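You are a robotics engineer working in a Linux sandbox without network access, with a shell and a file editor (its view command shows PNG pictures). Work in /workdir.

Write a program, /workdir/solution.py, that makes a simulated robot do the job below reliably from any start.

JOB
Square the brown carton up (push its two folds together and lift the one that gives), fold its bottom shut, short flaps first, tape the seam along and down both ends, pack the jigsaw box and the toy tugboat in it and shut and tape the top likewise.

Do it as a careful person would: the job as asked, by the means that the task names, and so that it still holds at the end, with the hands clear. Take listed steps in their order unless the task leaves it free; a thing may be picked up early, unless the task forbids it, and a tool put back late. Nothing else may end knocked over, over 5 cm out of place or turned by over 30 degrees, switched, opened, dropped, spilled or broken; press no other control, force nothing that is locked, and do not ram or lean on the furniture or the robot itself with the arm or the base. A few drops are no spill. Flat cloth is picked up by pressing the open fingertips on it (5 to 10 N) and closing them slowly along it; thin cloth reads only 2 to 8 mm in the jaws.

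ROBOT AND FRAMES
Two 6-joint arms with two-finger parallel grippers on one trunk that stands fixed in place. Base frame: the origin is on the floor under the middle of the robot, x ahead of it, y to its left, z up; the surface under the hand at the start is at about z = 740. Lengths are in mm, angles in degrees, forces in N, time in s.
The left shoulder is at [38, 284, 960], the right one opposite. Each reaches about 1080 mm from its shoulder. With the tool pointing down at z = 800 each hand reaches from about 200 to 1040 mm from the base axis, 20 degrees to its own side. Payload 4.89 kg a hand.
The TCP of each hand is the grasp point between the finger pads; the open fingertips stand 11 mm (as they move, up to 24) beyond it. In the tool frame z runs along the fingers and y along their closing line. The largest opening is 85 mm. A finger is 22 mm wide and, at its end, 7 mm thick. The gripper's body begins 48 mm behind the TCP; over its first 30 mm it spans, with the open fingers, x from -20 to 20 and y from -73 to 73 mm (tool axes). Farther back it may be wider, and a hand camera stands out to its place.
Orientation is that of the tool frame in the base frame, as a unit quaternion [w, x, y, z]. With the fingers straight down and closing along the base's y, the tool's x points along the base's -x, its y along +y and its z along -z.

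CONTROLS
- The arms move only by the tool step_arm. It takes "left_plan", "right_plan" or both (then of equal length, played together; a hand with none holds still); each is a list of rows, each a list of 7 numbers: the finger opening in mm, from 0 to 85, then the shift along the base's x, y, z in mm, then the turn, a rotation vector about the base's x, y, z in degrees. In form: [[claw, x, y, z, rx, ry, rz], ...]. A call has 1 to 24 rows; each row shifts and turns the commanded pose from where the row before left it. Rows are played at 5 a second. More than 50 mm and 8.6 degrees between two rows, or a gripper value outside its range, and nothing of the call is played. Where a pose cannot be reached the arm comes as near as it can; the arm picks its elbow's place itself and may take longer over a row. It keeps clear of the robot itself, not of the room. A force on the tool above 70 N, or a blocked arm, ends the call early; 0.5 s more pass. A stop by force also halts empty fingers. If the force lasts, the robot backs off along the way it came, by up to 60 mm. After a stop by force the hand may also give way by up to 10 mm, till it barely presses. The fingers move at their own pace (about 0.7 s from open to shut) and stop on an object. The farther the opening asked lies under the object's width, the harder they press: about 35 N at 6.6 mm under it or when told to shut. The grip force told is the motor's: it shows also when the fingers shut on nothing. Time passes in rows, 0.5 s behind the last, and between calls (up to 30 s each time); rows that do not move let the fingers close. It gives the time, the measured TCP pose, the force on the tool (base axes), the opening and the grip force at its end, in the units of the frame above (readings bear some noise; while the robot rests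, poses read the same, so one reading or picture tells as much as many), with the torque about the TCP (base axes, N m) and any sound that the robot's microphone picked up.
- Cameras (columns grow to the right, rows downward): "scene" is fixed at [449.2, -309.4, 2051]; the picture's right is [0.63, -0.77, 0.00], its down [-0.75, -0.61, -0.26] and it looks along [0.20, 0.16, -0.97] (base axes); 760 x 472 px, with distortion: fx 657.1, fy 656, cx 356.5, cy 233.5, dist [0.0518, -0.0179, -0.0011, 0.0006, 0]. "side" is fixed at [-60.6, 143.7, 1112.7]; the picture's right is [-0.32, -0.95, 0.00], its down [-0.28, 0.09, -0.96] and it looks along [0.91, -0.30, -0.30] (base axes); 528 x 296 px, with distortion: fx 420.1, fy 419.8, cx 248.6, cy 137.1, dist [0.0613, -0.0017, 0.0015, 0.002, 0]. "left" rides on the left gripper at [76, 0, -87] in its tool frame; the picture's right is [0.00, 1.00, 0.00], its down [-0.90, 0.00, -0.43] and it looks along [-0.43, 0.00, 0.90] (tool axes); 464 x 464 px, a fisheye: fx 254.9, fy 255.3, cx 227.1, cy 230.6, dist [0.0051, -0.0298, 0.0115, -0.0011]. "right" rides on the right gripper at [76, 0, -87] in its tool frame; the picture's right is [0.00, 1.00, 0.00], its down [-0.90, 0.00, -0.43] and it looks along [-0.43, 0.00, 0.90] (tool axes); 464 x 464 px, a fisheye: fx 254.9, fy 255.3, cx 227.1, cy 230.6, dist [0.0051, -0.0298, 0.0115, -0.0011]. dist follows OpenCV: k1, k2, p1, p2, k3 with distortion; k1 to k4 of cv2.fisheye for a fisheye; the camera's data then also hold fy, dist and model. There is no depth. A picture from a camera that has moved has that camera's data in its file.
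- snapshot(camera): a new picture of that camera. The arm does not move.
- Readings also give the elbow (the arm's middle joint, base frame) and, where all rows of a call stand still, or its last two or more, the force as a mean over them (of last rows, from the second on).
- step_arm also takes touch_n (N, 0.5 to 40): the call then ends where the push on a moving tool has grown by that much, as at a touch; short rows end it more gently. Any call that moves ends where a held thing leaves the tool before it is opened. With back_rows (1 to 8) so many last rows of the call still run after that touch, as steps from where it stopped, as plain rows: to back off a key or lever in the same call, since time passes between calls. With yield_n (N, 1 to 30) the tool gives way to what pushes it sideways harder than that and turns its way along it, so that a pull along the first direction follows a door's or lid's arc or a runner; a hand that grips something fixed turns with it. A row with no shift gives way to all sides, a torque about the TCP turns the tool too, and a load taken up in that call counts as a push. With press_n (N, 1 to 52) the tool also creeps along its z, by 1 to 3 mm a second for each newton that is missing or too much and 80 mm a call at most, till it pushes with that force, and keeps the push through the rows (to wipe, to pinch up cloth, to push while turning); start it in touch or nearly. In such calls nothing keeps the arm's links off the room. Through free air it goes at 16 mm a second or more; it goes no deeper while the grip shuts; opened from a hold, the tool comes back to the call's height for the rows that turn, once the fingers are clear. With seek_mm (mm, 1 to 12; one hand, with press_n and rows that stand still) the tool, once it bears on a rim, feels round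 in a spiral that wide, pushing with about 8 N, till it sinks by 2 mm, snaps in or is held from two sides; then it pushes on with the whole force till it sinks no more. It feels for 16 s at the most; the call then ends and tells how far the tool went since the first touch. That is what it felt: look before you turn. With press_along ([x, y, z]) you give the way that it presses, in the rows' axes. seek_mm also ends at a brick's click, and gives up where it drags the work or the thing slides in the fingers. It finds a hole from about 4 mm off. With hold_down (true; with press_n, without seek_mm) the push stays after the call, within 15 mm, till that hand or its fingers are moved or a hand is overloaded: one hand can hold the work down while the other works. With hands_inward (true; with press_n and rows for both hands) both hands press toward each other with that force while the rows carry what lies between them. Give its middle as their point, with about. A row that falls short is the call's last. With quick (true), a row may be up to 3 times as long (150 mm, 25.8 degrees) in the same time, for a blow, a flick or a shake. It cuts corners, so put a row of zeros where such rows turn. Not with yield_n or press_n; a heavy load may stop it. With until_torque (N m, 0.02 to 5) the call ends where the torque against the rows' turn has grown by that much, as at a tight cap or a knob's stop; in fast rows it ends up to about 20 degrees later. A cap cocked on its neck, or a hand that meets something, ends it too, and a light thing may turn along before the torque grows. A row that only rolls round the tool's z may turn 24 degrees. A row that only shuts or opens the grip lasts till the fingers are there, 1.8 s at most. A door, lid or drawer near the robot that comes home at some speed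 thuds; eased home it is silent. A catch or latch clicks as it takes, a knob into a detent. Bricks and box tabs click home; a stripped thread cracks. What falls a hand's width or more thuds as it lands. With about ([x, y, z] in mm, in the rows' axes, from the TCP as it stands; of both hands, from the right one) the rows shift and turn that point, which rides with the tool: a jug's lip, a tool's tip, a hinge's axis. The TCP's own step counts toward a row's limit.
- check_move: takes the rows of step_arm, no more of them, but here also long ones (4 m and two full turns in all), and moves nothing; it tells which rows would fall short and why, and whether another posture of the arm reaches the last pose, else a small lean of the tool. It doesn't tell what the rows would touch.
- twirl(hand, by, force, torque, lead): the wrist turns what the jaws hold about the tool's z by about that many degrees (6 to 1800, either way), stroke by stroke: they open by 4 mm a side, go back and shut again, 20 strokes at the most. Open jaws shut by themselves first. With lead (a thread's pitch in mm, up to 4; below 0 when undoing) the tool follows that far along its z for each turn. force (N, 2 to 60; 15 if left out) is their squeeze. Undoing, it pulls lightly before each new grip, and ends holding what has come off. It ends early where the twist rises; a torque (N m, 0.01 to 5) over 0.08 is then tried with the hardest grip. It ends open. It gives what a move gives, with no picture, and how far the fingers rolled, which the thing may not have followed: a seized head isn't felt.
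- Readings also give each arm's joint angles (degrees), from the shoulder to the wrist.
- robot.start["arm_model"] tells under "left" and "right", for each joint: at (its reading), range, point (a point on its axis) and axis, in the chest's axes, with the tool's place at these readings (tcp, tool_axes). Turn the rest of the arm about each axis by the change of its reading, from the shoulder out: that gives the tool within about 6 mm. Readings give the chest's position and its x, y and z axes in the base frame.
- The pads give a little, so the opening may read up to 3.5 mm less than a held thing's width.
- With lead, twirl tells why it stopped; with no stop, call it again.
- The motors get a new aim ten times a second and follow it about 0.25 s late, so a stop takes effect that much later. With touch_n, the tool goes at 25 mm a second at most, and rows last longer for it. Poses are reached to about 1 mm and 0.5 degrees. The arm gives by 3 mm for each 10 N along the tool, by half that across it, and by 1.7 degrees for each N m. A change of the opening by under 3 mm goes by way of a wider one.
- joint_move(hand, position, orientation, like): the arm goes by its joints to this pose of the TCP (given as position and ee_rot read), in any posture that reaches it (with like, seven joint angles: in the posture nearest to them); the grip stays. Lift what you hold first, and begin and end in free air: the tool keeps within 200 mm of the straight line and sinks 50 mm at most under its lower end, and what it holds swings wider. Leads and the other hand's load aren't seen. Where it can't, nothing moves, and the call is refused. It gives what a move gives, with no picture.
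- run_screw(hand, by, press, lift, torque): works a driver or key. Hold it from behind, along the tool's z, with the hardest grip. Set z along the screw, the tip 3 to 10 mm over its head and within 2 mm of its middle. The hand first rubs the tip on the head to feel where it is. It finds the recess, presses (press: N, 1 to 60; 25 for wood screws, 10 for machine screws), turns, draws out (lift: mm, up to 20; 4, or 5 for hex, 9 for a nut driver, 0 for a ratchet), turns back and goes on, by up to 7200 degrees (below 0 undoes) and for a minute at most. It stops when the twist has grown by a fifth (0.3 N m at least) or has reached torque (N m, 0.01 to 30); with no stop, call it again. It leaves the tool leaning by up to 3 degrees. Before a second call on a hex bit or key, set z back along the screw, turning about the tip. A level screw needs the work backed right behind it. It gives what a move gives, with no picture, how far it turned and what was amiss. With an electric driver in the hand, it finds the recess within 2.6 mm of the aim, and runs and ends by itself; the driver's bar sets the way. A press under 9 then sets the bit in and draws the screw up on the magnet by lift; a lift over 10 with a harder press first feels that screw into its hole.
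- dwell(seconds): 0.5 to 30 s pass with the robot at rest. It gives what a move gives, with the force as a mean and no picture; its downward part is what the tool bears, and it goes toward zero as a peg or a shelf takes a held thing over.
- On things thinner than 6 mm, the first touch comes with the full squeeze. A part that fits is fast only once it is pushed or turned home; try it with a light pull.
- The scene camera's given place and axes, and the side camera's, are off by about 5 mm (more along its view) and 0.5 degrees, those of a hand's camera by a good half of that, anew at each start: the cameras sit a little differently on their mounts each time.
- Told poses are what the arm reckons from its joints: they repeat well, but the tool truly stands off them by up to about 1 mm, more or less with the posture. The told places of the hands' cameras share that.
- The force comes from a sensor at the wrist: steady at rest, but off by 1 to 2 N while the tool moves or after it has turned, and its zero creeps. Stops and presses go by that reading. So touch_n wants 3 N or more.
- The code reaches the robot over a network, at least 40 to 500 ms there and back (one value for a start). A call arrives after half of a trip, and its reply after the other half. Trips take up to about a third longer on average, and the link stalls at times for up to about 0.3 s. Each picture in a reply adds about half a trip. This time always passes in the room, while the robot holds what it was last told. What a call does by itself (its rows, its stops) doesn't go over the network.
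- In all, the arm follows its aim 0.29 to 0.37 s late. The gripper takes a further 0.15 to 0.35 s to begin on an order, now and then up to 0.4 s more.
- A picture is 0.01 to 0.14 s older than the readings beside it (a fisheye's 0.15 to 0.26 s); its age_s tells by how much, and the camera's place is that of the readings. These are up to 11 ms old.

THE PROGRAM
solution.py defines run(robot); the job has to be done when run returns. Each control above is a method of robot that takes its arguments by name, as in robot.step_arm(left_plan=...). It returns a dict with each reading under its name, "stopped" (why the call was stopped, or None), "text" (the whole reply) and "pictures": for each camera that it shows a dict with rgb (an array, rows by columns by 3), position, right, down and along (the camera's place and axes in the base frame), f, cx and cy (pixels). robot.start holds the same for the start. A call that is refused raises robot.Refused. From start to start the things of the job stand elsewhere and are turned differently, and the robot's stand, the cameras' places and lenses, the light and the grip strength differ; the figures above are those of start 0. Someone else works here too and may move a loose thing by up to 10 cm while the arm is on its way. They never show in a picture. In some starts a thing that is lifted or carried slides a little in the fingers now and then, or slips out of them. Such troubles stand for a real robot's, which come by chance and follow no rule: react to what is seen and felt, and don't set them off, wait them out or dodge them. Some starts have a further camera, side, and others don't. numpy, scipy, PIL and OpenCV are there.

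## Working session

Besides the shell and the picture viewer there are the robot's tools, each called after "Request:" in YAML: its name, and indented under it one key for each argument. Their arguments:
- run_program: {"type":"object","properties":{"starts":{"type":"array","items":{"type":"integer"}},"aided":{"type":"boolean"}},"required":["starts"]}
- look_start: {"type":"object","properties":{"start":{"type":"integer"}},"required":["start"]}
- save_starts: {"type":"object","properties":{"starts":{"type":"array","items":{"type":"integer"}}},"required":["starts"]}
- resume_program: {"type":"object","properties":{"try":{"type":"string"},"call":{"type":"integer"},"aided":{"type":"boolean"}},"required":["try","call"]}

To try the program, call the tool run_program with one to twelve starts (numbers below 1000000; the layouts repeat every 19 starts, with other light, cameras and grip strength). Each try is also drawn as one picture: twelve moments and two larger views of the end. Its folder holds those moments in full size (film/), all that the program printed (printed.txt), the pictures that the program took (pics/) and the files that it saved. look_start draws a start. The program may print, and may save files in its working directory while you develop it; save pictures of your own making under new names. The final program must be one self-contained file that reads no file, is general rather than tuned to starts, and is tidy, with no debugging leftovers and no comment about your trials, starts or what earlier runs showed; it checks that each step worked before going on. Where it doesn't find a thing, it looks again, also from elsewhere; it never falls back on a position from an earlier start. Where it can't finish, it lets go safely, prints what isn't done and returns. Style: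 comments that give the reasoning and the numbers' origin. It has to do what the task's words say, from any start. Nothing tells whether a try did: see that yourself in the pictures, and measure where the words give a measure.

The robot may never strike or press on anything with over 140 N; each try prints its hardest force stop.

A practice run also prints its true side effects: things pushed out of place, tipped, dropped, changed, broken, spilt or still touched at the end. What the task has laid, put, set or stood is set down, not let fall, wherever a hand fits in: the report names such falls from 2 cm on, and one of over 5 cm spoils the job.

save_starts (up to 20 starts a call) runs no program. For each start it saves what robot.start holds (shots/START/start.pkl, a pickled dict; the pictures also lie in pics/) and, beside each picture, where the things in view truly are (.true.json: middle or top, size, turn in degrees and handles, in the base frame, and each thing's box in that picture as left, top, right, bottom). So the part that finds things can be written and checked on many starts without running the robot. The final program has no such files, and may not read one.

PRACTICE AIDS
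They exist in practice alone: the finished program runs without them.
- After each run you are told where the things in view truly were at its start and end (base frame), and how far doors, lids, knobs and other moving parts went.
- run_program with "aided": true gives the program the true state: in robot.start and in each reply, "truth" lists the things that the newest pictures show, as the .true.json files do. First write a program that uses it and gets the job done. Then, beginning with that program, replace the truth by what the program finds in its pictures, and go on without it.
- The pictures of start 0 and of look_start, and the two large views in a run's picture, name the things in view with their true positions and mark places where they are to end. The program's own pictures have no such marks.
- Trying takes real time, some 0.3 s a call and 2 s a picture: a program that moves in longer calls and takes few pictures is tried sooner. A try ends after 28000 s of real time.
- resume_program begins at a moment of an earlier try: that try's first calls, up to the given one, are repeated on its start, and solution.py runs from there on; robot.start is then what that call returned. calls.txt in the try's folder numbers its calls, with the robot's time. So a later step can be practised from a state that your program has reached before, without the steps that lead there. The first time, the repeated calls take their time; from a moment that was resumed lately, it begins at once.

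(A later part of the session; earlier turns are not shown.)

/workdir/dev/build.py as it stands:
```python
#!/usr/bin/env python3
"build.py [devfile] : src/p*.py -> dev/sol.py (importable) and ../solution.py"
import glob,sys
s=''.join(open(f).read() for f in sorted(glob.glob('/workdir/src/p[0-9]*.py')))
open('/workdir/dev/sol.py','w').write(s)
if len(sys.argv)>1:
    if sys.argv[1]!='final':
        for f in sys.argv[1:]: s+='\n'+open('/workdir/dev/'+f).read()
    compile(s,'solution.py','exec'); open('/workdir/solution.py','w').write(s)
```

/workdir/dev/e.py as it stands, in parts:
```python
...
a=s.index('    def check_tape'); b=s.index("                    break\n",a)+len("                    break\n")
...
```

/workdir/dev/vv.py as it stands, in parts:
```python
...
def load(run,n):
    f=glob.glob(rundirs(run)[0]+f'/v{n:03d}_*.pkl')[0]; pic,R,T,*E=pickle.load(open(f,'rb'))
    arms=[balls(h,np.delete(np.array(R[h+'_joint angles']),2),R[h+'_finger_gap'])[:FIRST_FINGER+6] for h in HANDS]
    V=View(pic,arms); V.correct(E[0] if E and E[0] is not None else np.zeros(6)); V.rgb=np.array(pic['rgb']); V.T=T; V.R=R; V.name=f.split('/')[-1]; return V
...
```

Request:
run_program:
  starts: [116,135]
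  aided: true

```text
start 116: the program ran to its end; ended at 680 s after 195 calls; force stops 0; side effects: none; picture: runs/054_start116/film.png
truly, at the start (base frame, mm): brown carton middle [639.0, -128.0, 742.0], turned -29.0 degrees; jigsaw box middle [569.0, 128.0, 760.0], turned -85.0 degrees; brown carton inside top [615.0, -171.0, 818.0], turned -29.0 degrees; toy tugboat middle [438.0, 15.0, 763.0], turned 132.0 degrees; brown carton left bottom flap middle [564.0, -190.0, 748.0], turned to 0.0 degrees (shut 90.0, open 0.0); brown carton front bottom flap middle [593.0, -210.0, 742.0], turned to 0.0 degrees (shut 90.0, open 0.0); brown carton left top flap middle [651.0, -32.0, 748.0], turned to 0.0 degrees (shut 90.0, open 0.0); brown carton left wall middle [608.0, -111.0, 748.0], turned to 2.0 degrees (shut 90.0, open 0.0); brown carton back bottom flap middle [724.0, -283.0, 751.0], turned to 0.0 degrees (shut 90.0, open 0.0); brown carton front top flap middle [684.0, -46.0, 742.0], turned to 0.0 degrees (shut 90.0, open 0.0); brown carton right bottom flap middle [757.0, -296.0, 744.0], turned to -0.0 degrees (shut 90.0, open 0.0); brown carton back wall middle [770.0, -200.0, 751.0], turned to 178.0 degrees (shut 90.0, open 0.0); brown carton right wall middle [801.0, -218.0, 744.0], turned to 2.0 degrees (shut 90.0, open 0.0); brown carton back top flap middle [815.0, -118.0, 751.0], turned to 0.0 degrees (shut 90.0, open 0.0); brown carton right top flap middle [844.0, -139.0, 744.0], turned to -0.0 degrees (shut 90.0, open 0.0)
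truly, at the end (base frame, mm): brown carton middle [684.0, -202.0, 871.0], turned 22.0 degrees; jigsaw box middle [569.0, 128.0, 760.0], turned -85.0 degrees; brown carton inside top [655.0, -131.0, 921.0], turned 22.0 degrees; toy tugboat middle [438.0, 15.0, 763.0], turned 132.0 degrees; brown carton left bottom flap middle [589.0, -159.0, 920.0], turned to 94.7 degrees (shut 90.0, open 0.0); brown carton left wall middle [553.0, -173.0, 871.0], turned to 88.6 degrees (shut 90.0, open 0.0); brown carton back bottom flap middle [644.0, -94.0, 927.0], turned to 90.5 degrees (shut 90.0, open 0.0); brown carton front bottom flap middle [670.0, -167.0, 927.0], turned to 90.5 degrees (shut 90.0, open 0.0); brown carton back wall middle [629.0, -59.0, 871.0], turned to 91.4 degrees (shut 90.0, open 0.0); brown carton right bottom flap middle [725.0, -101.0, 921.0], turned to 93.8 degrees (shut 90.0, open 0.0); brown carton left top flap middle [553.0, -173.0, 782.0], turned to 0.0 degrees (shut 90.0, open 0.0); brown carton back top flap middle [629.0, -59.0, 778.0], turned to 0.1 degrees (shut 90.0, open 0.0); brown carton right wall middle [760.0, -88.0, 871.0], turned to 88.6 degrees (shut 90.0, open 0.0); brown carton front top flap middle [684.0, -202.0, 778.0], turned to 0.8 degrees (shut 90.0, open 0.0); brown carton right top flap middle [760.0, -88.0, 782.0], turned to -0.0 degrees (shut 90.0, open 0.0)
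truly, parts that move: brown carton left bottom flap turns from 90 (shut) to 0 (open) degrees: 0 at the start, -0.8 to 155.7 on the way, 94.7 at the end; brown carton front bottom flap turns from 90 (shut) to 0 (open) degrees: 0 at the start, 0 to 90.5 on the way, 90.5 at the end; brown carton left top flap turns from 90 (shut) to 0 (open) degrees: 0 at the start, 0 to 0 on the way, 0 at the end; brown carton left wall turns from 90 (shut) to 0 (open) degrees: 2 at the start, 2 to 128.6 on the way, 88.6 at the end; brown carton back bottom flap turns from 90 (shut) to 0 (open) degrees: 0 at the start, 0 to 90.5 on the way, 90.5 at the end; brown carton front top flap turns from 90 (shut) to 0 (open) degrees: 0 at the start, 0 to 1.8 on the way, 0.8 at the end; brown carton right bottom flap turns from 90 (shut) to 0 (open) degrees: -0 at the start, -0 to 154.4 on the way, 93.8 at the end; brown carton back wall turns from 90 (shut) to 0 (open) degrees: 178 at the start, 51.4 to 178 on the way, 91.4 at the end
The carton is packed and taped.

start 135: the program ran to its end; ended at 696 s after 189 calls; force stops 0; side effects: none; picture: runs/054_start135/film.png
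truly, at the start (base frame, mm): brown carton middle [639.0, -128.0, 742.0], turned -29.0 degrees; jigsaw box middle [569.0, 128.0, 760.0], turned -85.0 degrees; brown carton inside top [615.0, -171.0, 818.0], turned -29.0 degrees; toy tugboat middle [438.0, 15.0, 763.0], turned 132.0 degrees; brown carton back bottom flap middle [724.0, -282.0, 751.0], turned to 0.0 degrees (shut 90.0, open 0.0); brown carton right bottom flap middle [757.0, -296.0, 744.0], turned to -0.0 degrees (shut 90.0, open 0.0); brown carton back wall middle [770.0, -200.0, 751.0], turned to 178.0 degrees (shut 90.0, open 0.0); brown carton right wall middle [801.0, -217.0, 744.0], turned to 2.0 degrees (shut 90.0, open 0.0); brown carton front bottom flap middle [593.0, -210.0, 742.0], turned to 0.0 degrees (shut 90.0, open 0.0); brown carton left bottom flap middle [564.0, -189.0, 748.0], turned to 0.0 degrees (shut 90.0, open 0.0); brown carton left wall middle [608.0, -111.0, 748.0], turned to 2.0 degrees (shut 90.0, open 0.0); brown carton back top flap middle [815.0, -118.0, 751.0], turned to 0.0 degrees (shut 90.0, open 0.0); brown carton right top flap middle [844.0, -138.0, 744.0], turned to -0.0 degrees (shut 90.0, open 0.0); red tape gun middle [961.0, -420.0, 769.0], turned 59.0 degrees; brown carton front top flap middle [684.0, -45.0, 742.0], turned to 0.0 degrees (shut 90.0, open 0.0); brown carton left top flap middle [651.0, -32.0, 748.0], turned to 0.0 degrees (shut 90.0, open 0.0)
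truly, at the end (base frame, mm): brown carton middle [665.0, -205.0, 871.0], turned -9.0 degrees; jigsaw box middle [569.0, 128.0, 760.0], turned -85.0 degrees; brown carton inside top [677.0, -130.0, 921.0], turned -9.0 degrees; toy tugboat middle [438.0, 15.0, 763.0], turned 132.0 degrees; brown carton left bottom flap middle [606.0, -119.0, 921.0], turned to 93.8 degrees (shut 90.0, open 0.0); brown carton left wall middle [569.0, -112.0, 871.0], turned to 88.5 degrees (shut 90.0, open 0.0); brown carton back bottom flap middle [687.0, -92.0, 927.0], turned to 90.5 degrees (shut 90.0, open 0.0); brown carton front bottom flap middle [671.0, -168.0, 927.0], turned to 90.4 degrees (shut 90.0, open 0.0); brown carton left top flap middle [569.0, -112.0, 782.0], turned to 0.0 degrees (shut 90.0, open 0.0); brown carton back wall middle [693.0, -54.0, 871.0], turned to 91.5 degrees (shut 90.0, open 0.0); brown carton right bottom flap middle [752.0, -141.0, 921.0], turned to 94.1 degrees (shut 90.0, open 0.0); brown carton back top flap middle [693.0, -55.0, 778.0], turned to 0.7 degrees (shut 90.0, open 0.0); brown carton front top flap middle [665.0, -205.0, 778.0], turned to 0.6 degrees (shut 90.0, open 0.0); brown carton right wall middle [790.0, -148.0, 871.0], turned to 88.5 degrees (shut 90.0, open 0.0); brown carton right top flap middle [790.0, -148.0, 782.0], turned to -0.0 degrees (shut 90.0, open 0.0)
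truly, parts that move: brown carton back bottom flap turns from 90 (shut) to 0 (open) degrees: 0 at the start, 0 to 90.5 on the way, 90.5 at the end; brown carton right bottom flap turns from 90 (shut) to 0 (open) degrees: -0 at the start, -0 to 154.7 on the way, 94.1 at the end; brown carton back wall turns from 90 (shut) to 0 (open) degrees: 178 at the start, 51.5 to 178 on the way, 91.5 at the end; brown carton right wall turns from 90 (shut) to 0 (open) degrees: 2 at the start, 2 to 128.5 on the way, 88.5 at the end; brown carton front bottom flap turns from 90 (shut) to 0 (open) degrees: 0 at the start, 0 to 90.5 on the way, 90.4 at the end; brown carton left bottom flap turns from 90 (shut) to 0 (open) degrees: 0 at the start, 0 to 154.3 on the way, 93.8 at the end; brown carton left wall turns from 90 (shut) to 0 (open) degrees: 2 at the start, 2 to 128.5 on the way, 88.5 at the end; brown carton back top flap turns from 90 (shut) to 0 (open) degrees: 0 at the start, 0 to 0.9 on the way, 0.7 at the end
The carton is packed and taped.
```

```bash
cd /workdir; for s in 116 135; do echo "### $s"; awk '/== 6/,/== 99/' runs/054_start$s/log.txt | cut -c1-520; done; cd dev; ./build.py final
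```

```text
### 116
== 6 fold the long bottom flaps call 112 t=417 real=515 C[683,-202,871] y22 t90 Lb=95 W=89 Rb=94 
  check#117 carton True m0.94 s0.73 [656,-130,22] err[0.5,0.3,-0.4] C[683,-202,871] y22 t90 Lb=95 W=89 Rb=94 
== 7 tape the bottom call 122 t=463 real=578 C[684,-202,871] y22 t90 Kb=53 Fb=53 Lb=95 W=89 Rb=94 
  check#128 carton True m0.85 s1.00 [655,-130,22] err[-2.0,0.3,-0.1] C[684,-202,871] y22 t90 Kb=53 Fb=53 Lb=95 W=89 Rb=94 
  check#136 gun True m0.75 s0.98 [960,-423,58] err[-1.1,-2.6,-0.7] 
  confirm#139 0.87/0.52
  gun in hand [-5.5,0.5,0.0]
   !148 heard: rip
   !151 heard: rip
   !152 heard: rip, rip
   !155 heard: rip
   !156 stopped in row 4 (left hand): the held thing left the tool
   !164 heard: rip
   !166 heard: rip
   !167 heard: rip
   !168 heard: rip
   !169 heard: rip, rip
   !172 heard: rip
   !173 heard: rip
   !174 heard: rip
   !176 heard: snap
  check#185 gun True m0.74 s0.96 [959,-422,58] err[-1.6,-2.0,-0.5] 
  tape#194 alike 0.00 med 0.54 min 0.51
  tape#194 alike 0.00 med 0.44 min 0.43
  tape#194 alike 0.00 med 0.84 min 0.71
  tape#194 alike 0.00 med 0.79 min 0.74
  roller 126,-53:4.5,-0.7e0,4 126,-53:3.1,-0.9e2,4 126,-53:6.2,-0.2e2,4 126,-20:5.6,-1.2e2,4 102,14:-0.1,0.1e2,4 102,12:-0.2,6.9e2,4 60,12:1.0,7.9e2,4 18,12:6.0,3.2e2,4 18,12:5.0,7.9e2,1 -23,12:1.5,9.5e2,1 -23,12:1.1,7.0e2,2 -64,12:0.7,8.7e2,2 -106,12:-0.4,8.9e2,3 -134,-3:0.3,0.5e1,4 -126,-13:-6.6,0.3e1,4 -126,-30:-6.2,1.1e1,4 -126,-58:-6.6,0.5e2,4 -176,-58:-0.5,0.3e2,4
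== 16 put the tape gun back call 194 t=680 real=875 C[684,-202,871] y22 t90 Kb=90 Fb=90 Lb=95 W=89 Rb=94 
== 99 end call 195 t=680 real=876 C[684,-202,871] y22 t90 Kb=90 Fb=90 Lb=95 W=89 Rb=94 
### 135
== 6 fold the long bottom flaps call 105 t=408 real=494 C[665,-205,871] y-9 t90 Lb=94 W=89 Rb=94 
  check#109 carton True m0.92 s0.72 [679,-130,-10] err[0.3,-0.3,-0.9] C[665,-205,871] y-9 t90 Lb=94 W=89 Rb=94 
== 7 tape the bottom call 114 t=453 real=557 C[665,-205,871] y-9 t90 Kb=53 Fb=53 Lb=94 W=89 Rb=94 
  check#119 carton True m0.82 s0.94 [678,-131,-10] err[-0.9,-1.1,-0.7] C[665,-205,871] y-9 t90 Kb=53 Fb=53 Lb=94 W=89 Rb=94 
  check#127 gun True m0.81 s0.96 [960,-421,58] err[-0.7,-0.7,-0.8] 
  confirm#130 0.90/0.53
  gun in hand [-1.0,2.4,0.0]
   !139 heard: rip
   !140 heard: rip, rip
   !141 heard: rip
   !145 heard: rip
   !146 stopped in row 5 (left hand): the held thing left the tool
   !154 heard: rip
   !155 heard: rip, rip
   !156 heard: rip
   !157 heard: rip, rip
   !160 heard: rip
   !161 heard: rip
   !162 heard: rip
   !164 stopped in row 4 (left hand): the held thing left the tool
   !165 heard: snap
  check#174 gun True m0.81 s1.00 [961,-422,59] err[-1.0,-0.9,-0.1] 
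  tape#180 alike 0.00 med 0.35 min 0.19
  tape#180 alike 0.00 med 0.54 min 0.37
  tape#180 alike 0.03 med 0.51 min 0.14
  tape#180 alike 0.07 med 0.50 min 0.11
  tape#188 alike 0.00 med 0.66 min 0.63
  tape#188 alike 0.00 med 0.62 min 0.60
  tape#188 alike 0.00 med 0.85 min 0.77
  tape#188 alike 0.00 med 0.81 min 0.76
  roller 126,-53:3.4,-0.9e0,4 126,-53:6.0,0.2e0,4 126,-20:5.0,-1.4e0,4 102,14:0.1,-1.3e0,4 102,12:0.4,4.0e0,4 102,12:-0.5,7.0e0,2 60,12:1.2,6.9e0,2 18,12:1.2,6.7e0,2 -23,12:0.9,6.8e0,1 -64,12:1.8,6.5e0,1 -106,12:1.4,7.1e0,0 -134,-3:0.3,-1.1e0,0 -126,-13:-7.2,-0.3e0,0 -126,-30:-5.8,0.1e0,0 -126,-58:-5.8,-0.2e1,0 -176,-58:-0.4,-1.5e2,0
== 16 put the tape gun back call 188 t=695 real=866 C[665,-205,871] y-9 t90 Kb=90 Fb=90 Lb=94 W=88 Rb=94 
== 99 end call 189 t=695 real=868 C[665,-205,871] y-9 t90 Kb=90 Fb=90 Lb=94 W=88 Rb=94 
```

```bash
cd /workdir/dev; ./build.py final; cp -r ../src ../src_055; cd ..; python -c "import ast;ast.parse(open('solution.py').read())"; awk 'length>121' solution.py | wc -l; wc -l solution.py; grep -n -i "hook\|pickle\|open(\|truth\|LAST\b" solution.py | grep -v "last" | head
```

```text
0
2250 solution.py
```

Request:
run_program:
  starts: [122,123,124,125,126,127,128,129,130,131]

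```text
start 122: the program ran to its end; ended at 1496 s after 448 calls; force stops 0; side effects: none; picture: runs/055_start122/film.png
truly, at the start (base frame, mm): brown carton middle [831.0, -176.0, 742.0], turned -98.0 degrees; jigsaw box middle [991.0, 71.0, 760.0], turned -72.0 degrees; brown carton inside top [782.0, -170.0, 818.0], turned -98.0 degrees; toy tugboat middle [817.0, 134.0, 763.0], turned 53.0 degrees; brown carton back bottom flap middle [718.0, -312.0, 751.0], turned to 0.0 degrees (shut 90.0, open 0.0); brown carton right bottom flap middle [717.0, -347.0, 744.0], turned to -0.0 degrees (shut 90.0, open 0.0); brown carton front bottom flap middle [738.0, -164.0, 742.0], turned to 0.0 degrees (shut 90.0, open 0.0); brown carton left bottom flap middle [747.0, -129.0, 748.0], turned to 0.0 degrees (shut 90.0, open 0.0); brown carton back wall middle [811.0, -325.0, 751.0], turned to 178.0 degrees (shut 90.0, open 0.0); brown carton right wall middle [806.0, -360.0, 744.0], turned to 2.0 degrees (shut 90.0, open 0.0); brown carton left wall middle [836.0, -142.0, 748.0], turned to 2.0 degrees (shut 90.0, open 0.0); brown carton back top flap middle [904.0, -338.0, 751.0], turned to 0.0 degrees (shut 90.0, open 0.0); brown carton right top flap middle [895.0, -372.0, 744.0], turned to -0.0 degrees (shut 90.0, open 0.0)
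truly, at the end (base frame, mm): brown carton middle [734.0, -295.0, 797.0], turned 171.0 degrees; jigsaw box middle [772.0, -223.0, 766.0], turned -98.0 degrees; brown carton inside top [747.0, -219.0, 748.0], turned 171.0 degrees; toy tugboat middle [705.0, -206.0, 770.0], turned -101.0 degrees
truly, parts that move: brown carton back bottom flap turns from 90 (shut) to 0 (open) degrees: 0 at the start, 0 to 90.4 on the way, 90 at the end; brown carton right bottom flap turns from 90 (shut) to 0 (open) degrees: -0 at the start, -0 to 152.4 on the way, 89.7 at the end; brown carton front bottom flap turns from 90 (shut) to 0 (open) degrees: 0 at the start, 0 to 90.5 on the way, 90 at the end; brown carton left bottom flap turns from 90 (shut) to 0 (open) degrees: 0 at the start, -0.1 to 152.8 on the way, 89.7 at the end; brown carton back wall turns from 90 (shut) to 0 (open) degrees: 178 at the start, 51.2 to 178 on the way, 91.1 at the end; brown carton right wall turns from 90 (shut) to 0 (open) degrees: 2 at the start, 2 to 128.8 on the way, 88.9 at the end; brown carton left wall turns from 90 (shut) to 0 (open) degrees: 2 at the start, 2 to 128.8 on the way, 88.9 at the end; brown carton back top flap turns from 90 (shut) to 0 (open) degrees: 0 at the start, -47.9 to 90.5 on the way, 90.5 at the end
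Trouble while trying to pack the jigsaw box: a finger came down on the jigsaw box.
The carton is packed and taped.

start 123: the program ran to its end; ended at 1433 s after 416 calls; force stops 0; side effects: none; picture: runs/055_start123/film.png
truly, at the start (base frame, mm): brown carton middle [597.0, 40.0, 742.0], turned -61.0 degrees; jigsaw box middle [399.0, 195.0, 760.0], turned 5.0 degrees; brown carton inside top [553.0, 16.0, 818.0], turned -61.0 degrees; toy tugboat middle [388.0, 19.0, 763.0], turned -87.0 degrees; brown carton right bottom flap middle [607.0, -165.0, 744.0], turned to -0.0 degrees (shut 90.0, open 0.0); brown carton back bottom flap middle [587.0, -137.0, 751.0], turned to 0.0 degrees (shut 90.0, open 0.0); brown carton right wall middle [686.0, -122.0, 744.0], turned to 2.0 degrees (shut 90.0, open 0.0); brown carton back wall middle [669.0, -91.0, 751.0], turned to 178.0 degrees (shut 90.0, open 0.0); brown carton left wall middle [580.0, 71.0, 748.0], turned to 2.0 degrees (shut 90.0, open 0.0); brown carton left top flap middle [658.0, 114.0, 748.0], turned to 0.0 degrees (shut 90.0, open 0.0); brown carton right top flap middle [765.0, -78.0, 744.0], turned to -0.0 degrees (shut 90.0, open 0.0); brown carton left bottom flap middle [501.0, 27.0, 748.0], turned to 0.0 degrees (shut 90.0, open 0.0); brown carton back top flap middle [751.0, -46.0, 751.0], turned to 0.0 degrees (shut 90.0, open 0.0); brown carton front top flap middle [679.0, 86.0, 742.0], turned to 0.0 degrees (shut 90.0, open 0.0); brown carton front bottom flap middle [514.0, -5.0, 742.0], turned to 0.0 degrees (shut 90.0, open 0.0); red tape gun middle [989.0, -243.0, 769.0], turned 40.0 degrees
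truly, at the end (base frame, mm): brown carton middle [604.0, -90.0, 797.0], turned 165.0 degrees; jigsaw box middle [650.0, -18.0, 766.0], turned -103.0 degrees; brown carton inside top [624.0, -16.0, 748.0], turned 165.0 degrees; toy tugboat middle [580.0, -8.0, 770.0], turned 78.0 degrees
truly, parts that move: brown carton right bottom flap turns from 90 (shut) to 0 (open) degrees: -0 at the start, -0.1 to 154.4 on the way, 89.7 at the end; brown carton back bottom flap turns from 90 (shut) to 0 (open) degrees: 0 at the start, 0 to 90.5 on the way, 90 at the end; brown carton right wall turns from 90 (shut) to 0 (open) degrees: 2 at the start, 2 to 128.2 on the way, 88.4 at the end; brown carton back wall turns from 90 (shut) to 0 (open) degrees: 178 at the start, 51.8 to 178 on the way, 91.6 at the end; brown carton left wall turns from 90 (shut) to 0 (open) degrees: 2 at the start, 2 to 128.2 on the way, 88.4 at the end; brown carton left top flap turns from 90 (shut) to 0 (open) degrees: 0 at the start, 0 to 155.7 on the way, 94.6 at the end; brown carton right top flap turns from 90 (shut) to 0 (open) degrees: -0 at the start, -1.5 to 153.1 on the way, 93 at the end; brown carton left bottom flap turns from 90 (shut) to 0 (open) degrees: 0 at the start, -0.2 to 154.8 on the way, 89.7 at the end
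Trouble while trying to pack the jigsaw box: a finger came down on the jigsaw box.
The carton is packed and taped.

start 124: the program ran to its end; ended at 524 s after 136 calls; force stops 0; side effects: none; picture: runs/055_start124/film.png
truly, at the start (base frame, mm): brown carton middle [776.0, -97.0, 742.0], turned -80.0 degrees; jigsaw box middle [780.0, 145.0, 760.0], turned 20.0 degrees; brown carton inside top [727.0, -105.0, 818.0], turned -80.0 degrees; toy tugboat middle [649.0, 126.0, 763.0], turned -88.0 degrees; brown carton back bottom flap middle [711.0, -261.0, 751.0], turned to 0.0 degrees (shut 90.0, open 0.0); brown carton right bottom flap middle [721.0, -295.0, 744.0], turned to -0.0 degrees (shut 90.0, open 0.0); brown carton right wall middle [809.0, -279.0, 744.0], turned to 2.0 degrees (shut 90.0, open 0.0); brown carton back wall middle [803.0, -244.0, 751.0], turned to 178.0 degrees (shut 90.0, open 0.0); brown carton front bottom flap middle [684.0, -113.0, 742.0], turned to 0.0 degrees (shut 90.0, open 0.0); brown carton right top flap middle [898.0, -262.0, 744.0], turned to -0.0 degrees (shut 90.0, open 0.0); brown carton back top flap middle [895.0, -227.0, 751.0], turned to 0.0 degrees (shut 90.0, open 0.0); brown carton left bottom flap middle [681.0, -78.0, 748.0], turned to 0.0 degrees (shut 90.0, open 0.0); brown carton left wall middle [770.0, -62.0, 748.0], turned to 2.0 degrees (shut 90.0, open 0.0)
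truly, at the end (base frame, mm): brown carton middle [738.0, -142.0, 742.0], turned -75.0 degrees; jigsaw box middle [780.0, 145.0, 760.0], turned 20.0 degrees; brown carton inside top [691.0, -155.0, 818.0], turned -75.0 degrees; toy tugboat middle [649.0, 126.0, 763.0], turned -88.0 degrees
truly, parts that move: brown carton back bottom flap turns from 90 (shut) to 0 (open) degrees: 0 at the start, 0 to 0 on the way, 0 at the end; brown carton right bottom flap turns from 90 (shut) to 0 (open) degrees: -0 at the start, -0 to -0 on the way, 0 at the end; brown carton right wall turns from 90 (shut) to 0 (open) degrees: 2 at the start, 2 to 128.6 on the way, 72.5 at the end; brown carton back wall turns from 90 (shut) to 0 (open) degrees: 178 at the start, 51.4 to 178 on the way, 107.5 at the end; brown carton front bottom flap turns from 90 (shut) to 0 (open) degrees: 0 at the start, 0 to 0 on the way, 0 at the end; brown carton right top flap turns from 90 (shut) to 0 (open) degrees: -0 at the start, -0 to -0 on the way, -0 at the end; brown carton back top flap turns from 90 (shut) to 0 (open) degrees: 0 at the start, 0 to 0 on the way, 0 at the end; brown carton left bottom flap turns from 90 (shut) to 0 (open) degrees: 0 at the start, 0 to 0 on the way, 0 at the end
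Trouble while trying to stand it bottom up: an arm was stopped: the arm was blocked (forearm on something outside).
Trouble while trying to stand it bottom up: an arm was stopped: the arm was blocked.
Trouble while trying to stand it bottom up: an arm was stopped: the arm was blocked (forearm on something outside).
Trouble while trying to stand it bottom up: an arm was stopped: the arm was blocked.
Not done: stand it bottom up; set it straight; fold the short bottom flaps; fold the long bottom flaps; tape the bottom; tip the carton on its side; tip it upright; spread its top flaps; pack the jigsaw box; pack the toy tugboat; fold the short top flaps; fold the long top flaps; tape the top; put the tape gun back; take the hands away.

start 125: the program ran to its end; ended at 1338 s after 394 calls; force stops 0; side effects: none; picture: runs/055_start125/film.png
truly, at the start (base frame, mm): brown carton middle [711.0, -189.0, 742.0], turned -71.0 degrees; jigsaw box middle [736.0, 123.0, 760.0], turned -7.0 degrees; brown carton inside top [664.0, -205.0, 818.0], turned -71.0 degrees; toy tugboat middle [413.0, -9.0, 763.0], turned 92.0 degrees; brown carton back bottom flap middle [670.0, -361.0, 751.0], turned to 0.0 degrees (shut 90.0, open 0.0); brown carton right bottom flap middle [685.0, -393.0, 744.0], turned to -0.0 degrees (shut 90.0, open 0.0); brown carton front bottom flap middle [622.0, -219.0, 742.0], turned to 0.0 degrees (shut 90.0, open 0.0); brown carton left bottom flap middle [615.0, -185.0, 748.0], turned to 0.0 degrees (shut 90.0, open 0.0); brown carton back wall middle [759.0, -331.0, 751.0], turned to 178.0 degrees (shut 90.0, open 0.0); brown carton right wall middle [771.0, -364.0, 744.0], turned to 2.0 degrees (shut 90.0, open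 0.0); brown carton left top flap middle [785.0, -127.0, 748.0], turned to 0.0 degrees (shut 90.0, open 0.0); brown carton left wall middle [700.0, -156.0, 748.0], turned to 2.0 degrees (shut 90.0, open 0.0); brown carton front top flap middle [800.0, -159.0, 742.0], turned to 0.0 degrees (shut 90.0, open 0.0); brown carton back top flap middle [848.0, -301.0, 751.0], turned to 0.0 degrees (shut 90.0, open 0.0)
truly, at the end (base frame, mm): brown carton middle [729.0, -272.0, 797.0], turned 172.0 degrees; jigsaw box middle [764.0, -199.0, 766.0], turned 83.0 degrees; brown carton inside top [739.0, -196.0, 748.0], turned 172.0 degrees; toy tugboat middle [696.0, -186.0, 770.0], turned -98.0 degrees
truly, parts that move: brown carton back bottom flap turns from 90 (shut) to 0 (open) degrees: 0 at the start, 0 to 90.5 on the way, 90 at the end; brown carton right bottom flap turns from 90 (shut) to 0 (open) degrees: -0 at the start, -0 to 155 on the way, 89.7 at the end; brown carton front bottom flap turns from 90 (shut) to 0 (open) degrees: 0 at the start, 0 to 90.5 on the way, 90 at the end; brown carton left bottom flap turns from 90 (shut) to 0 (open) degrees: 0 at the start, -1 to 154.3 on the way, 89.7 at the end; brown carton back wall turns from 90 (shut) to 0 (open) degrees: 178 at the start, 51.5 to 178 on the way, 91 at the end; brown carton right wall turns from 90 (shut) to 0 (open) degrees: 2 at the start, 2 to 128.5 on the way, 89 at the end; brown carton left top flap turns from 90 (shut) to 0 (open) degrees: 0 at the start, 0 to 155.7 on the way, 94.6 at the end; brown carton left wall turns from 90 (shut) to 0 (open) degrees: 2 at the start, 2 to 128.5 on the way, 89 at the end
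The carton is packed and taped.

start 126: the program ran to its end; ended at 1335 s after 382 calls; force stops 0; side effects: none; picture: runs/055_start126/film.png
truly, at the start (base frame, mm): brown carton middle [695.0, -32.0, 742.0], turned -82.0 degrees; jigsaw box middle [454.0, 114.0, 760.0], turned 7.0 degrees; brown carton inside top [646.0, -39.0, 818.0], turned -82.0 degrees; toy tugboat middle [387.0, -49.0, 763.0], turned -42.0 degrees; brown carton right bottom flap middle [631.0, -228.0, 744.0], turned to -0.0 degrees (shut 90.0, open 0.0); brown carton back bottom flap middle [622.0, -194.0, 751.0], turned to 0.0 degrees (shut 90.0, open 0.0); brown carton right wall middle [720.0, -216.0, 744.0], turned to 2.0 degrees (shut 90.0, open 0.0); brown carton back wall middle [715.0, -181.0, 751.0], turned to 178.0 degrees (shut 90.0, open 0.0); brown carton right top flap middle [809.0, -203.0, 744.0], turned to -0.0 degrees (shut 90.0, open 0.0); brown carton back top flap middle [808.0, -168.0, 751.0], turned to 0.0 degrees (shut 90.0, open 0.0); brown carton left wall middle [690.0, 2.0, 748.0], turned to 2.0 degrees (shut 90.0, open 0.0); brown carton front bottom flap middle [602.0, -45.0, 742.0], turned to 0.0 degrees (shut 90.0, open 0.0); brown carton left bottom flap middle [601.0, -10.0, 748.0], turned to 0.0 degrees (shut 90.0, open 0.0); brown carton left top flap middle [779.0, 15.0, 748.0], turned to 0.0 degrees (shut 90.0, open 0.0); brown carton front top flap middle [788.0, -19.0, 742.0], turned to 0.0 degrees (shut 90.0, open 0.0); red tape gun middle [968.0, -417.0, 769.0], turned 65.0 degrees
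truly, at the end (base frame, mm): brown carton middle [672.0, -184.0, 797.0], turned 168.0 degrees; jigsaw box middle [711.0, -118.0, 766.0], turned 79.0 degrees; brown carton inside top [687.0, -109.0, 748.0], turned 168.0 degrees; toy tugboat middle [646.0, -91.0, 770.0], turned -100.0 degrees
truly, parts that move: brown carton right bottom flap turns from 90 (shut) to 0 (open) degrees: -0 at the start, -0 to 154.8 on the way, 89.7 at the end; brown carton back bottom flap turns from 90 (shut) to 0 (open) degrees: 0 at the start, 0 to 90.5 on the way, 90 at the end; brown carton right wall turns from 90 (shut) to 0 (open) degrees: 2 at the start, 2 to 128.7 on the way, 88.8 at the end; brown carton back wall turns from 90 (shut) to 0 (open) degrees: 178 at the start, 51.3 to 178 on the way, 91.2 at the end; brown carton right top flap turns from 90 (shut) to 0 (open) degrees: -0 at the start, -1.5 to 154.5 on the way, 93.9 at the end; brown carton back top flap turns from 90 (shut) to 0 (open) degrees: 0 at the start, -48.8 to 90.5 on the way, 90.5 at the end; brown carton left wall turns from 90 (shut) to 0 (open) degrees: 2 at the start, 2 to 128.7 on the way, 88.8 at the end; brown carton front bottom flap turns from 90 (shut) to 0 (open) degrees: 0 at the start, 0 to 90.5 on the way, 90 at the end
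The carton is packed and taped.

start 127: the program ran to its end; ended at 1556 s after 430 calls; force stops 0; side effects: none; picture: runs/055_start127/film.png
truly, at the start (base frame, mm): brown carton middle [620.0, -59.0, 742.0], turned -63.0 degrees; jigsaw box middle [621.0, 142.0, 760.0], turned -150.0 degrees; brown carton inside top [576.0, -81.0, 818.0], turned -63.0 degrees; toy tugboat middle [435.0, 99.0, 763.0], turned -113.0 degrees; brown carton right bottom flap middle [623.0, -264.0, 744.0], turned to -0.0 degrees (shut 90.0, open 0.0); brown carton back bottom flap middle [604.0, -235.0, 751.0], turned to 0.0 degrees (shut 90.0, open 0.0); brown carton right wall middle [704.0, -224.0, 744.0], turned to 2.0 degrees (shut 90.0, open 0.0); brown carton back wall middle [688.0, -193.0, 751.0], turned to 178.0 degrees (shut 90.0, open 0.0); brown carton right top flap middle [784.0, -183.0, 744.0], turned to -0.0 degrees (shut 90.0, open 0.0); brown carton back top flap middle [771.0, -150.0, 751.0], turned to 0.0 degrees (shut 90.0, open 0.0); brown carton front bottom flap middle [536.0, -101.0, 742.0], turned to 0.0 degrees (shut 90.0, open 0.0); brown carton left bottom flap middle [524.0, -68.0, 748.0], turned to 0.0 degrees (shut 90.0, open 0.0); brown carton left wall middle [604.0, -27.0, 748.0], turned to 2.0 degrees (shut 90.0, open 0.0); brown carton front top flap middle [704.0, -16.0, 742.0], turned to 0.0 degrees (shut 90.0, open 0.0); brown carton left top flap middle [685.0, 13.0, 748.0], turned to 0.0 degrees (shut 90.0, open 0.0)
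truly, at the end (base frame, mm): brown carton middle [611.0, -208.0, 797.0], turned 151.0 degrees; jigsaw box middle [670.0, -154.0, 766.0], turned -118.0 degrees; brown carton inside top [648.0, -141.0, 748.0], turned 151.0 degrees; toy tugboat middle [606.0, -128.0, 770.0], turned 63.0 degrees
truly, parts that move: brown carton right bottom flap turns from 90 (shut) to 0 (open) degrees: -0 at the start, -0 to 154.8 on the way, 89.7 at the end; brown carton back bottom flap turns from 90 (shut) to 0 (open) degrees: 0 at the start, 0 to 90.5 on the way, 90 at the end; brown carton right wall turns from 90 (shut) to 0 (open) degrees: 2 at the start, 2 to 129.1 on the way, 89.1 at the end; brown carton back wall turns from 90 (shut) to 0 (open) degrees: 178 at the start, 50.9 to 178 on the way, 90.9 at the end; brown carton right top flap turns from 90 (shut) to 0 (open) degrees: -0 at the start, -1.5 to 153.1 on the way, 93.1 at the end; brown carton back top flap turns from 90 (shut) to 0 (open) degrees: 0 at the start, -48.1 to 90.5 on the way, 90.5 at the end; brown carton front bottom flap turns from 90 (shut) to 0 (open) degrees: 0 at the start, 0 to 90.5 on the way, 90 at the end; brown carton left bottom flap turns from 90 (shut) to 0 (open) degrees: 0 at the start, -0.1 to 153.7 on the way, 89.7 at the end
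Trouble while trying to pack the jigsaw box: a finger came down on the jigsaw box.
The carton is packed and taped.

start 128: the program ran to its end; ended at 1297 s after 383 calls; force stops 0; side effects: none; picture: runs/055_start128/film.png
truly, at the start (base frame, mm): brown carton middle [573.0, 72.0, 742.0], turned -34.0 degrees; jigsaw box middle [561.0, 296.0, 760.0], turned -10.0 degrees; brown carton inside top [546.0, 31.0, 818.0], turned -34.0 degrees; toy tugboat middle [328.0, 158.0, 763.0], turned -134.0 degrees; brown carton back bottom flap middle [645.0, -90.0, 751.0], turned to 0.0 degrees (shut 90.0, open 0.0); brown carton right bottom flap middle [676.0, -106.0, 744.0], turned to -0.0 degrees (shut 90.0, open 0.0); brown carton front bottom flap middle [521.0, -6.0, 742.0], turned to 0.0 degrees (shut 90.0, open 0.0); brown carton left bottom flap middle [494.0, 17.0, 748.0], turned to 0.0 degrees (shut 90.0, open 0.0); brown carton back wall middle [698.0, -12.0, 751.0], turned to 178.0 degrees (shut 90.0, open 0.0); brown carton right wall middle [727.0, -32.0, 744.0], turned to 2.0 degrees (shut 90.0, open 0.0); brown carton left wall middle [544.0, 92.0, 748.0], turned to 2.0 degrees (shut 90.0, open 0.0); brown carton back top flap middle [750.0, 66.0, 751.0], turned to 0.0 degrees (shut 90.0, open 0.0); brown carton right top flap middle [777.0, 43.0, 744.0], turned to -0.0 degrees (shut 90.0, open 0.0); brown carton front top flap middle [626.0, 150.0, 742.0], turned to 0.0 degrees (shut 90.0, open 0.0); brown carton left top flap middle [595.0, 166.0, 748.0], turned to 0.0 degrees (shut 90.0, open 0.0)
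truly, at the end (base frame, mm): brown carton middle [626.0, -47.0, 797.0], turned 171.0 degrees; jigsaw box middle [665.0, 25.0, 766.0], turned -99.0 degrees; brown carton inside top [639.0, 28.0, 748.0], turned 171.0 degrees; toy tugboat middle [594.0, 30.0, 770.0], turned 81.0 degrees
truly, parts that move: brown carton back bottom flap turns from 90 (shut) to 0 (open) degrees: 0 at the start, 0 to 90.5 on the way, 90 at the end; brown carton right bottom flap turns from 90 (shut) to 0 (open) degrees: -0 at the start, -0.2 to 154 on the way, 89.7 at the end; brown carton front bottom flap turns from 90 (shut) to 0 (open) degrees: 0 at the start, 0 to 90.5 on the way, 90 at the end; brown carton left bottom flap turns from 90 (shut) to 0 (open) degrees: 0 at the start, 0 to 153 on the way, 89.7 at the end; brown carton back wall turns from 90 (shut) to 0 (open) degrees: 178 at the start, 51.3 to 178 on the way, 90.7 at the end; brown carton right wall turns from 90 (shut) to 0 (open) degrees: 2 at the start, 2 to 128.7 on the way, 89.3 at the end; brown carton left wall turns from 90 (shut) to 0 (open) degrees: 2 at the start, 2 to 128.7 on the way, 89.3 at the end; brown carton back top flap turns from 90 (shut) to 0 (open) degrees: 0 at the start, -49.2 to 90.5 on the way, 90.5 at the end
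The carton is packed and taped.

start 129: the program ran to its end; ended at 1176 s after 371 calls; force stops 0; side effects: none; picture: runs/055_start129/film.png
truly, at the start (base frame, mm): brown carton middle [644.0, -16.0, 742.0], turned -51.0 degrees; jigsaw box middle [680.0, 201.0, 760.0], turned 172.0 degrees; brown carton inside top [605.0, -47.0, 818.0], turned -51.0 degrees; toy tugboat middle [459.0, 200.0, 763.0], turned 88.0 degrees; brown carton back bottom flap middle [665.0, -191.0, 751.0], turned to 0.0 degrees (shut 90.0, open 0.0); brown carton front bottom flap middle [571.0, -75.0, 742.0], turned to 0.0 degrees (shut 90.0, open 0.0); brown carton right bottom flap middle [690.0, -216.0, 744.0], turned to -0.0 degrees (shut 90.0, open 0.0); brown carton left bottom flap middle [552.0, -45.0, 748.0], turned to 0.0 degrees (shut 90.0, open 0.0); brown carton back wall middle [738.0, -132.0, 751.0], turned to 178.0 degrees (shut 90.0, open 0.0); brown carton right wall middle [760.0, -160.0, 744.0], turned to 2.0 degrees (shut 90.0, open 0.0); brown carton left wall middle [622.0, 12.0, 748.0], turned to 2.0 degrees (shut 90.0, open 0.0); brown carton back top flap middle [811.0, -73.0, 751.0], turned to 0.0 degrees (shut 90.0, open 0.0); brown carton left top flap middle [692.0, 68.0, 748.0], turned to 0.0 degrees (shut 90.0, open 0.0); brown carton right top flap middle [830.0, -103.0, 744.0], turned to -0.0 degrees (shut 90.0, open 0.0); brown carton front top flap middle [717.0, 43.0, 742.0], turned to 0.0 degrees (shut 90.0, open 0.0); leaflet middle [986.0, 153.0, 873.0], turned -48.0 degrees
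truly, at the end (base frame, mm): brown carton middle [656.0, -149.0, 797.0], turned 160.0 degrees; jigsaw box middle [706.0, -84.0, 767.0], turned 70.0 degrees; brown carton inside top [683.0, -77.0, 748.0], turned 160.0 degrees; toy tugboat middle [562.0, 162.0, 763.0], turned 101.0 degrees
truly, parts that move: brown carton back bottom flap turns from 90 (shut) to 0 (open) degrees: 0 at the start, 0 to 90.5 on the way, 90.3 at the end; brown carton front bottom flap turns from 90 (shut) to 0 (open) degrees: 0 at the start, 0 to 90.6 on the way, 90.4 at the end; brown carton right bottom flap turns from 90 (shut) to 0 (open) degrees: -0 at the start, -0 to 153.6 on the way, 91.3 at the end; brown carton left bottom flap turns from 90 (shut) to 0 (open) degrees: 0 at the start, 0 to 155.2 on the way, 90.1 at the end; brown carton back wall turns from 90 (shut) to 0 (open) degrees: 178 at the start, 50.8 to 178 on the way, 90.7 at the end; brown carton right wall turns from 90 (shut) to 0 (open) degrees: 2 at the start, 2 to 129.2 on the way, 89.3 at the end; brown carton left wall turns from 90 (shut) to 0 (open) degrees: 2 at the start, 2 to 129.2 on the way, 89.3 at the end; brown carton back top flap turns from 90 (shut) to 0 (open) degrees: 0 at the start, -49.4 to 0.9 on the way, -22.1 at the end
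Trouble while trying to pack the toy tugboat: the toy tugboat isn't where it was.
Trouble while trying to pack the toy tugboat: the left hand lost what it held.
The toy tugboat has slipped from the fingers.
Trouble while trying to pack the toy tugboat: the left hand lost what it held.
The toy tugboat has slipped from the fingers.
Trouble while trying to pack the toy tugboat: the toy tugboat isn't where it was.
Not done: pack the toy tugboat; fold the short top flaps; fold the long top flaps; tape the top; put the tape gun back; take the hands away.

start 130: the program ran to its end; ended at 1812 s after 564 calls; force stops 0; side effects: none; picture: runs/055_start130/film.png
truly, at the start (base frame, mm): brown carton middle [676.0, 45.0, 742.0], turned -6.0 degrees; jigsaw box middle [417.0, 43.0, 760.0], turned -28.0 degrees; brown carton inside top [671.0, -5.0, 818.0], turned -6.0 degrees; toy tugboat middle [356.0, -67.0, 763.0], turned -118.0 degrees; brown carton front bottom flap middle [666.0, -49.0, 742.0], turned to 0.0 degrees (shut 90.0, open 0.0); brown carton left bottom flap middle [631.0, -41.0, 748.0], turned to 0.0 degrees (shut 90.0, open 0.0); brown carton left top flap middle [651.0, 138.0, 748.0], turned to 0.0 degrees (shut 90.0, open 0.0); brown carton back bottom flap middle [815.0, -65.0, 751.0], turned to 0.0 degrees (shut 90.0, open 0.0); brown carton front top flap middle [686.0, 138.0, 742.0], turned to 0.0 degrees (shut 90.0, open 0.0); brown carton left wall middle [641.0, 48.0, 748.0], turned to 2.0 degrees (shut 90.0, open 0.0); brown carton right bottom flap middle [850.0, -65.0, 744.0], turned to -0.0 degrees (shut 90.0, open 0.0); leaflet middle [766.0, 416.0, 873.0], turned -3.0 degrees; brown carton back wall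 middle [825.0, 28.0, 751.0], turned to 178.0 degrees (shut 90.0, open 0.0)
truly, at the end (base frame, mm): brown carton middle [671.0, -68.0, 797.0], turned 170.0 degrees; jigsaw box middle [706.0, 4.0, 766.0], turned 82.0 degrees; brown carton inside top [683.0, 8.0, 748.0], turned 170.0 degrees; toy tugboat middle [637.0, 6.0, 770.0], turned 81.0 degrees
truly, parts that move: brown carton front bottom flap turns from 90 (shut) to 0 (open) degrees: 0 at the start, 0 to 90.5 on the way, 90 at the end; brown carton left bottom flap turns from 90 (shut) to 0 (open) degrees: 0 at the start, 0 to 155.8 on the way, 89.7 at the end; brown carton left top flap turns from 90 (shut) to 0 (open) degrees: 0 at the start, 0 to 156.1 on the way, 94.8 at the end; brown carton back bottom flap turns from 90 (shut) to 0 (open) degrees: 0 at the start, 0 to 90.5 on the way, 90 at the end; brown carton front top flap turns from 90 (shut) to 0 (open) degrees: 0 at the start, -50.4 to 90.4 on the way, 90.4 at the end; brown carton left wall turns from 90 (shut) to 0 (open) degrees: 2 at the start, 2 to 128.9 on the way, 87.4 at the end; brown carton right bottom flap turns from 90 (shut) to 0 (open) degrees: -0 at the start, -0.5 to 155.1 on the way, 89.7 at the end; brown carton back wall turns from 90 (shut) to 0 (open) degrees: 178 at the start, 51.1 to 178 on the way, 92.6 at the end
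Trouble while trying to tape the bottom: an arm was stopped: it would not go all the way.
The carton is packed and taped.

start 131: the program ran to its end; ended at 1438 s after 447 calls; force stops 0; side effects: none; picture: runs/055_start131/film.png
truly, at the start (base frame, mm): brown carton middle [597.0, 19.0, 742.0], turned -27.0 degrees; jigsaw box middle [629.0, 268.0, 760.0], turned -129.0 degrees; brown carton inside top [575.0, -25.0, 818.0], turned -27.0 degrees; toy tugboat middle [387.0, 33.0, 763.0], turned 159.0 degrees; brown carton left bottom flap middle [525.0, -45.0, 748.0], turned to 0.0 degrees (shut 90.0, open 0.0); brown carton front bottom flap middle [555.0, -65.0, 742.0], turned to 0.0 degrees (shut 90.0, open 0.0); brown carton back bottom flap middle [688.0, -133.0, 751.0], turned to 0.0 degrees (shut 90.0, open 0.0); brown carton left top flap middle [607.0, 115.0, 748.0], turned to 0.0 degrees (shut 90.0, open 0.0); brown carton left wall middle [566.0, 35.0, 748.0], turned to 2.0 degrees (shut 90.0, open 0.0); brown carton right bottom flap middle [721.0, -145.0, 744.0], turned to -0.0 degrees (shut 90.0, open 0.0); brown carton front top flap middle [640.0, 103.0, 742.0], turned to 0.0 degrees (shut 90.0, open 0.0); brown carton back wall middle [731.0, -49.0, 751.0], turned to 178.0 degrees (shut 90.0, open 0.0); brown carton right wall middle [762.0, -65.0, 744.0], turned to 2.0 degrees (shut 90.0, open 0.0); brown carton back top flap middle [773.0, 35.0, 751.0], turned to 0.0 degrees (shut 90.0, open 0.0); brown carton right top flap middle [803.0, 15.0, 744.0], turned to -0.0 degrees (shut 90.0, open 0.0); leaflet middle [949.0, 145.0, 873.0], turned -51.0 degrees
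truly, at the end (base frame, mm): brown carton middle [633.0, -172.0, 797.0], turned 159.0 degrees; jigsaw box middle [684.0, -109.0, 766.0], turned -110.0 degrees; brown carton inside top [661.0, -100.0, 748.0], turned 159.0 degrees; toy tugboat middle [618.0, -88.0, 770.0], turned 68.0 degrees
truly, parts that move: brown carton left bottom flap turns from 90 (shut) to 0 (open) degrees: 0 at the start, -0.1 to 154.9 on the way, 89.7 at the end; brown carton front bottom flap turns from 90 (shut) to 0 (open) degrees: 0 at the start, 0 to 90.5 on the way, 90 at the end; brown carton back bottom flap turns from 90 (shut) to 0 (open) degrees: 0 at the start, 0 to 90.5 on the way, 90 at the end; brown carton left top flap turns from 90 (shut) to 0 (open) degrees: 0 at the start, 0 to 156.3 on the way, 95.8 at the end; brown carton left wall turns from 90 (shut) to 0 (open) degrees: 2 at the start, 2 to 128.1 on the way, 88.3 at the end; brown carton right bottom flap turns from 90 (shut) to 0 (open) degrees: -0 at the start, -0.1 to 154.1 on the way, 89.7 at the end; brown carton front top flap turns from 90 (shut) to 0 (open) degrees: 0 at the start, -50.1 to 90.6 on the way, 90.5 at the end; brown carton back wall turns from 90 (shut) to 0 (open) degrees: 178 at the start, 51.9 to 178 on the way, 91.7 at the end
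Trouble while trying to tape the top: no tape unrolls on the carton's end.
The carton is packed and taped.
```

```bash
cd /workdir/dev; cat > t22.py <<'E'
import glob,json,cv2,numpy as np,sys
def sheet(starts,name):
    R=[]
    for s in starts:
        fs=sorted(glob.glob(f'/workdir/runs/055_start{s}/pics/*t.json')); D={}
        for i,f in enumerate(fs):
            p=json.load(open(f)); sight=.978*np.array(p['along'])-.208*np.array(p['down']); t=np.array(p['position'])+230*sight
            if min(abs(sight[2]+.766),abs(sight[2]+.866))<.012 and min(abs(t[2]-928),abs(t[2]-853))<7:
                D[('B' if t[2]>900 else 'T')+('f' if sight[0]<0 else 'n')]=i
        if 'Bn' in D and D['Bn']+3<len(fs): D['side']=D['Bn']+3
        L=[]
        for k in ('Bn','side','Tf','Tn'):
            im=np.zeros((290,320,3),np.uint8)
            if k in D:
                im=cv2.imread(fs[D[k]][:-5]+'.png')[25:315,70:390]
                if im.mean()<100: im=(255*(im/255.)**.7).astype(np.uint8)
            im=im.copy(); cv2.putText(im,f"{s} {k}",(4,16),0,.6,(255,255,0),2); L.append(im)
        R.append(np.hstack(L))
    cv2.imwrite(name,np.vstack(R))
sheet(range(122,127),'../pics/a.png'); sheet(range(127,132),'../pics/b.png')
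E
timeout 60 python t22.py; cmp ../solution.py ../runs/055_start122/solution.py && echo same
```

```text
same
```

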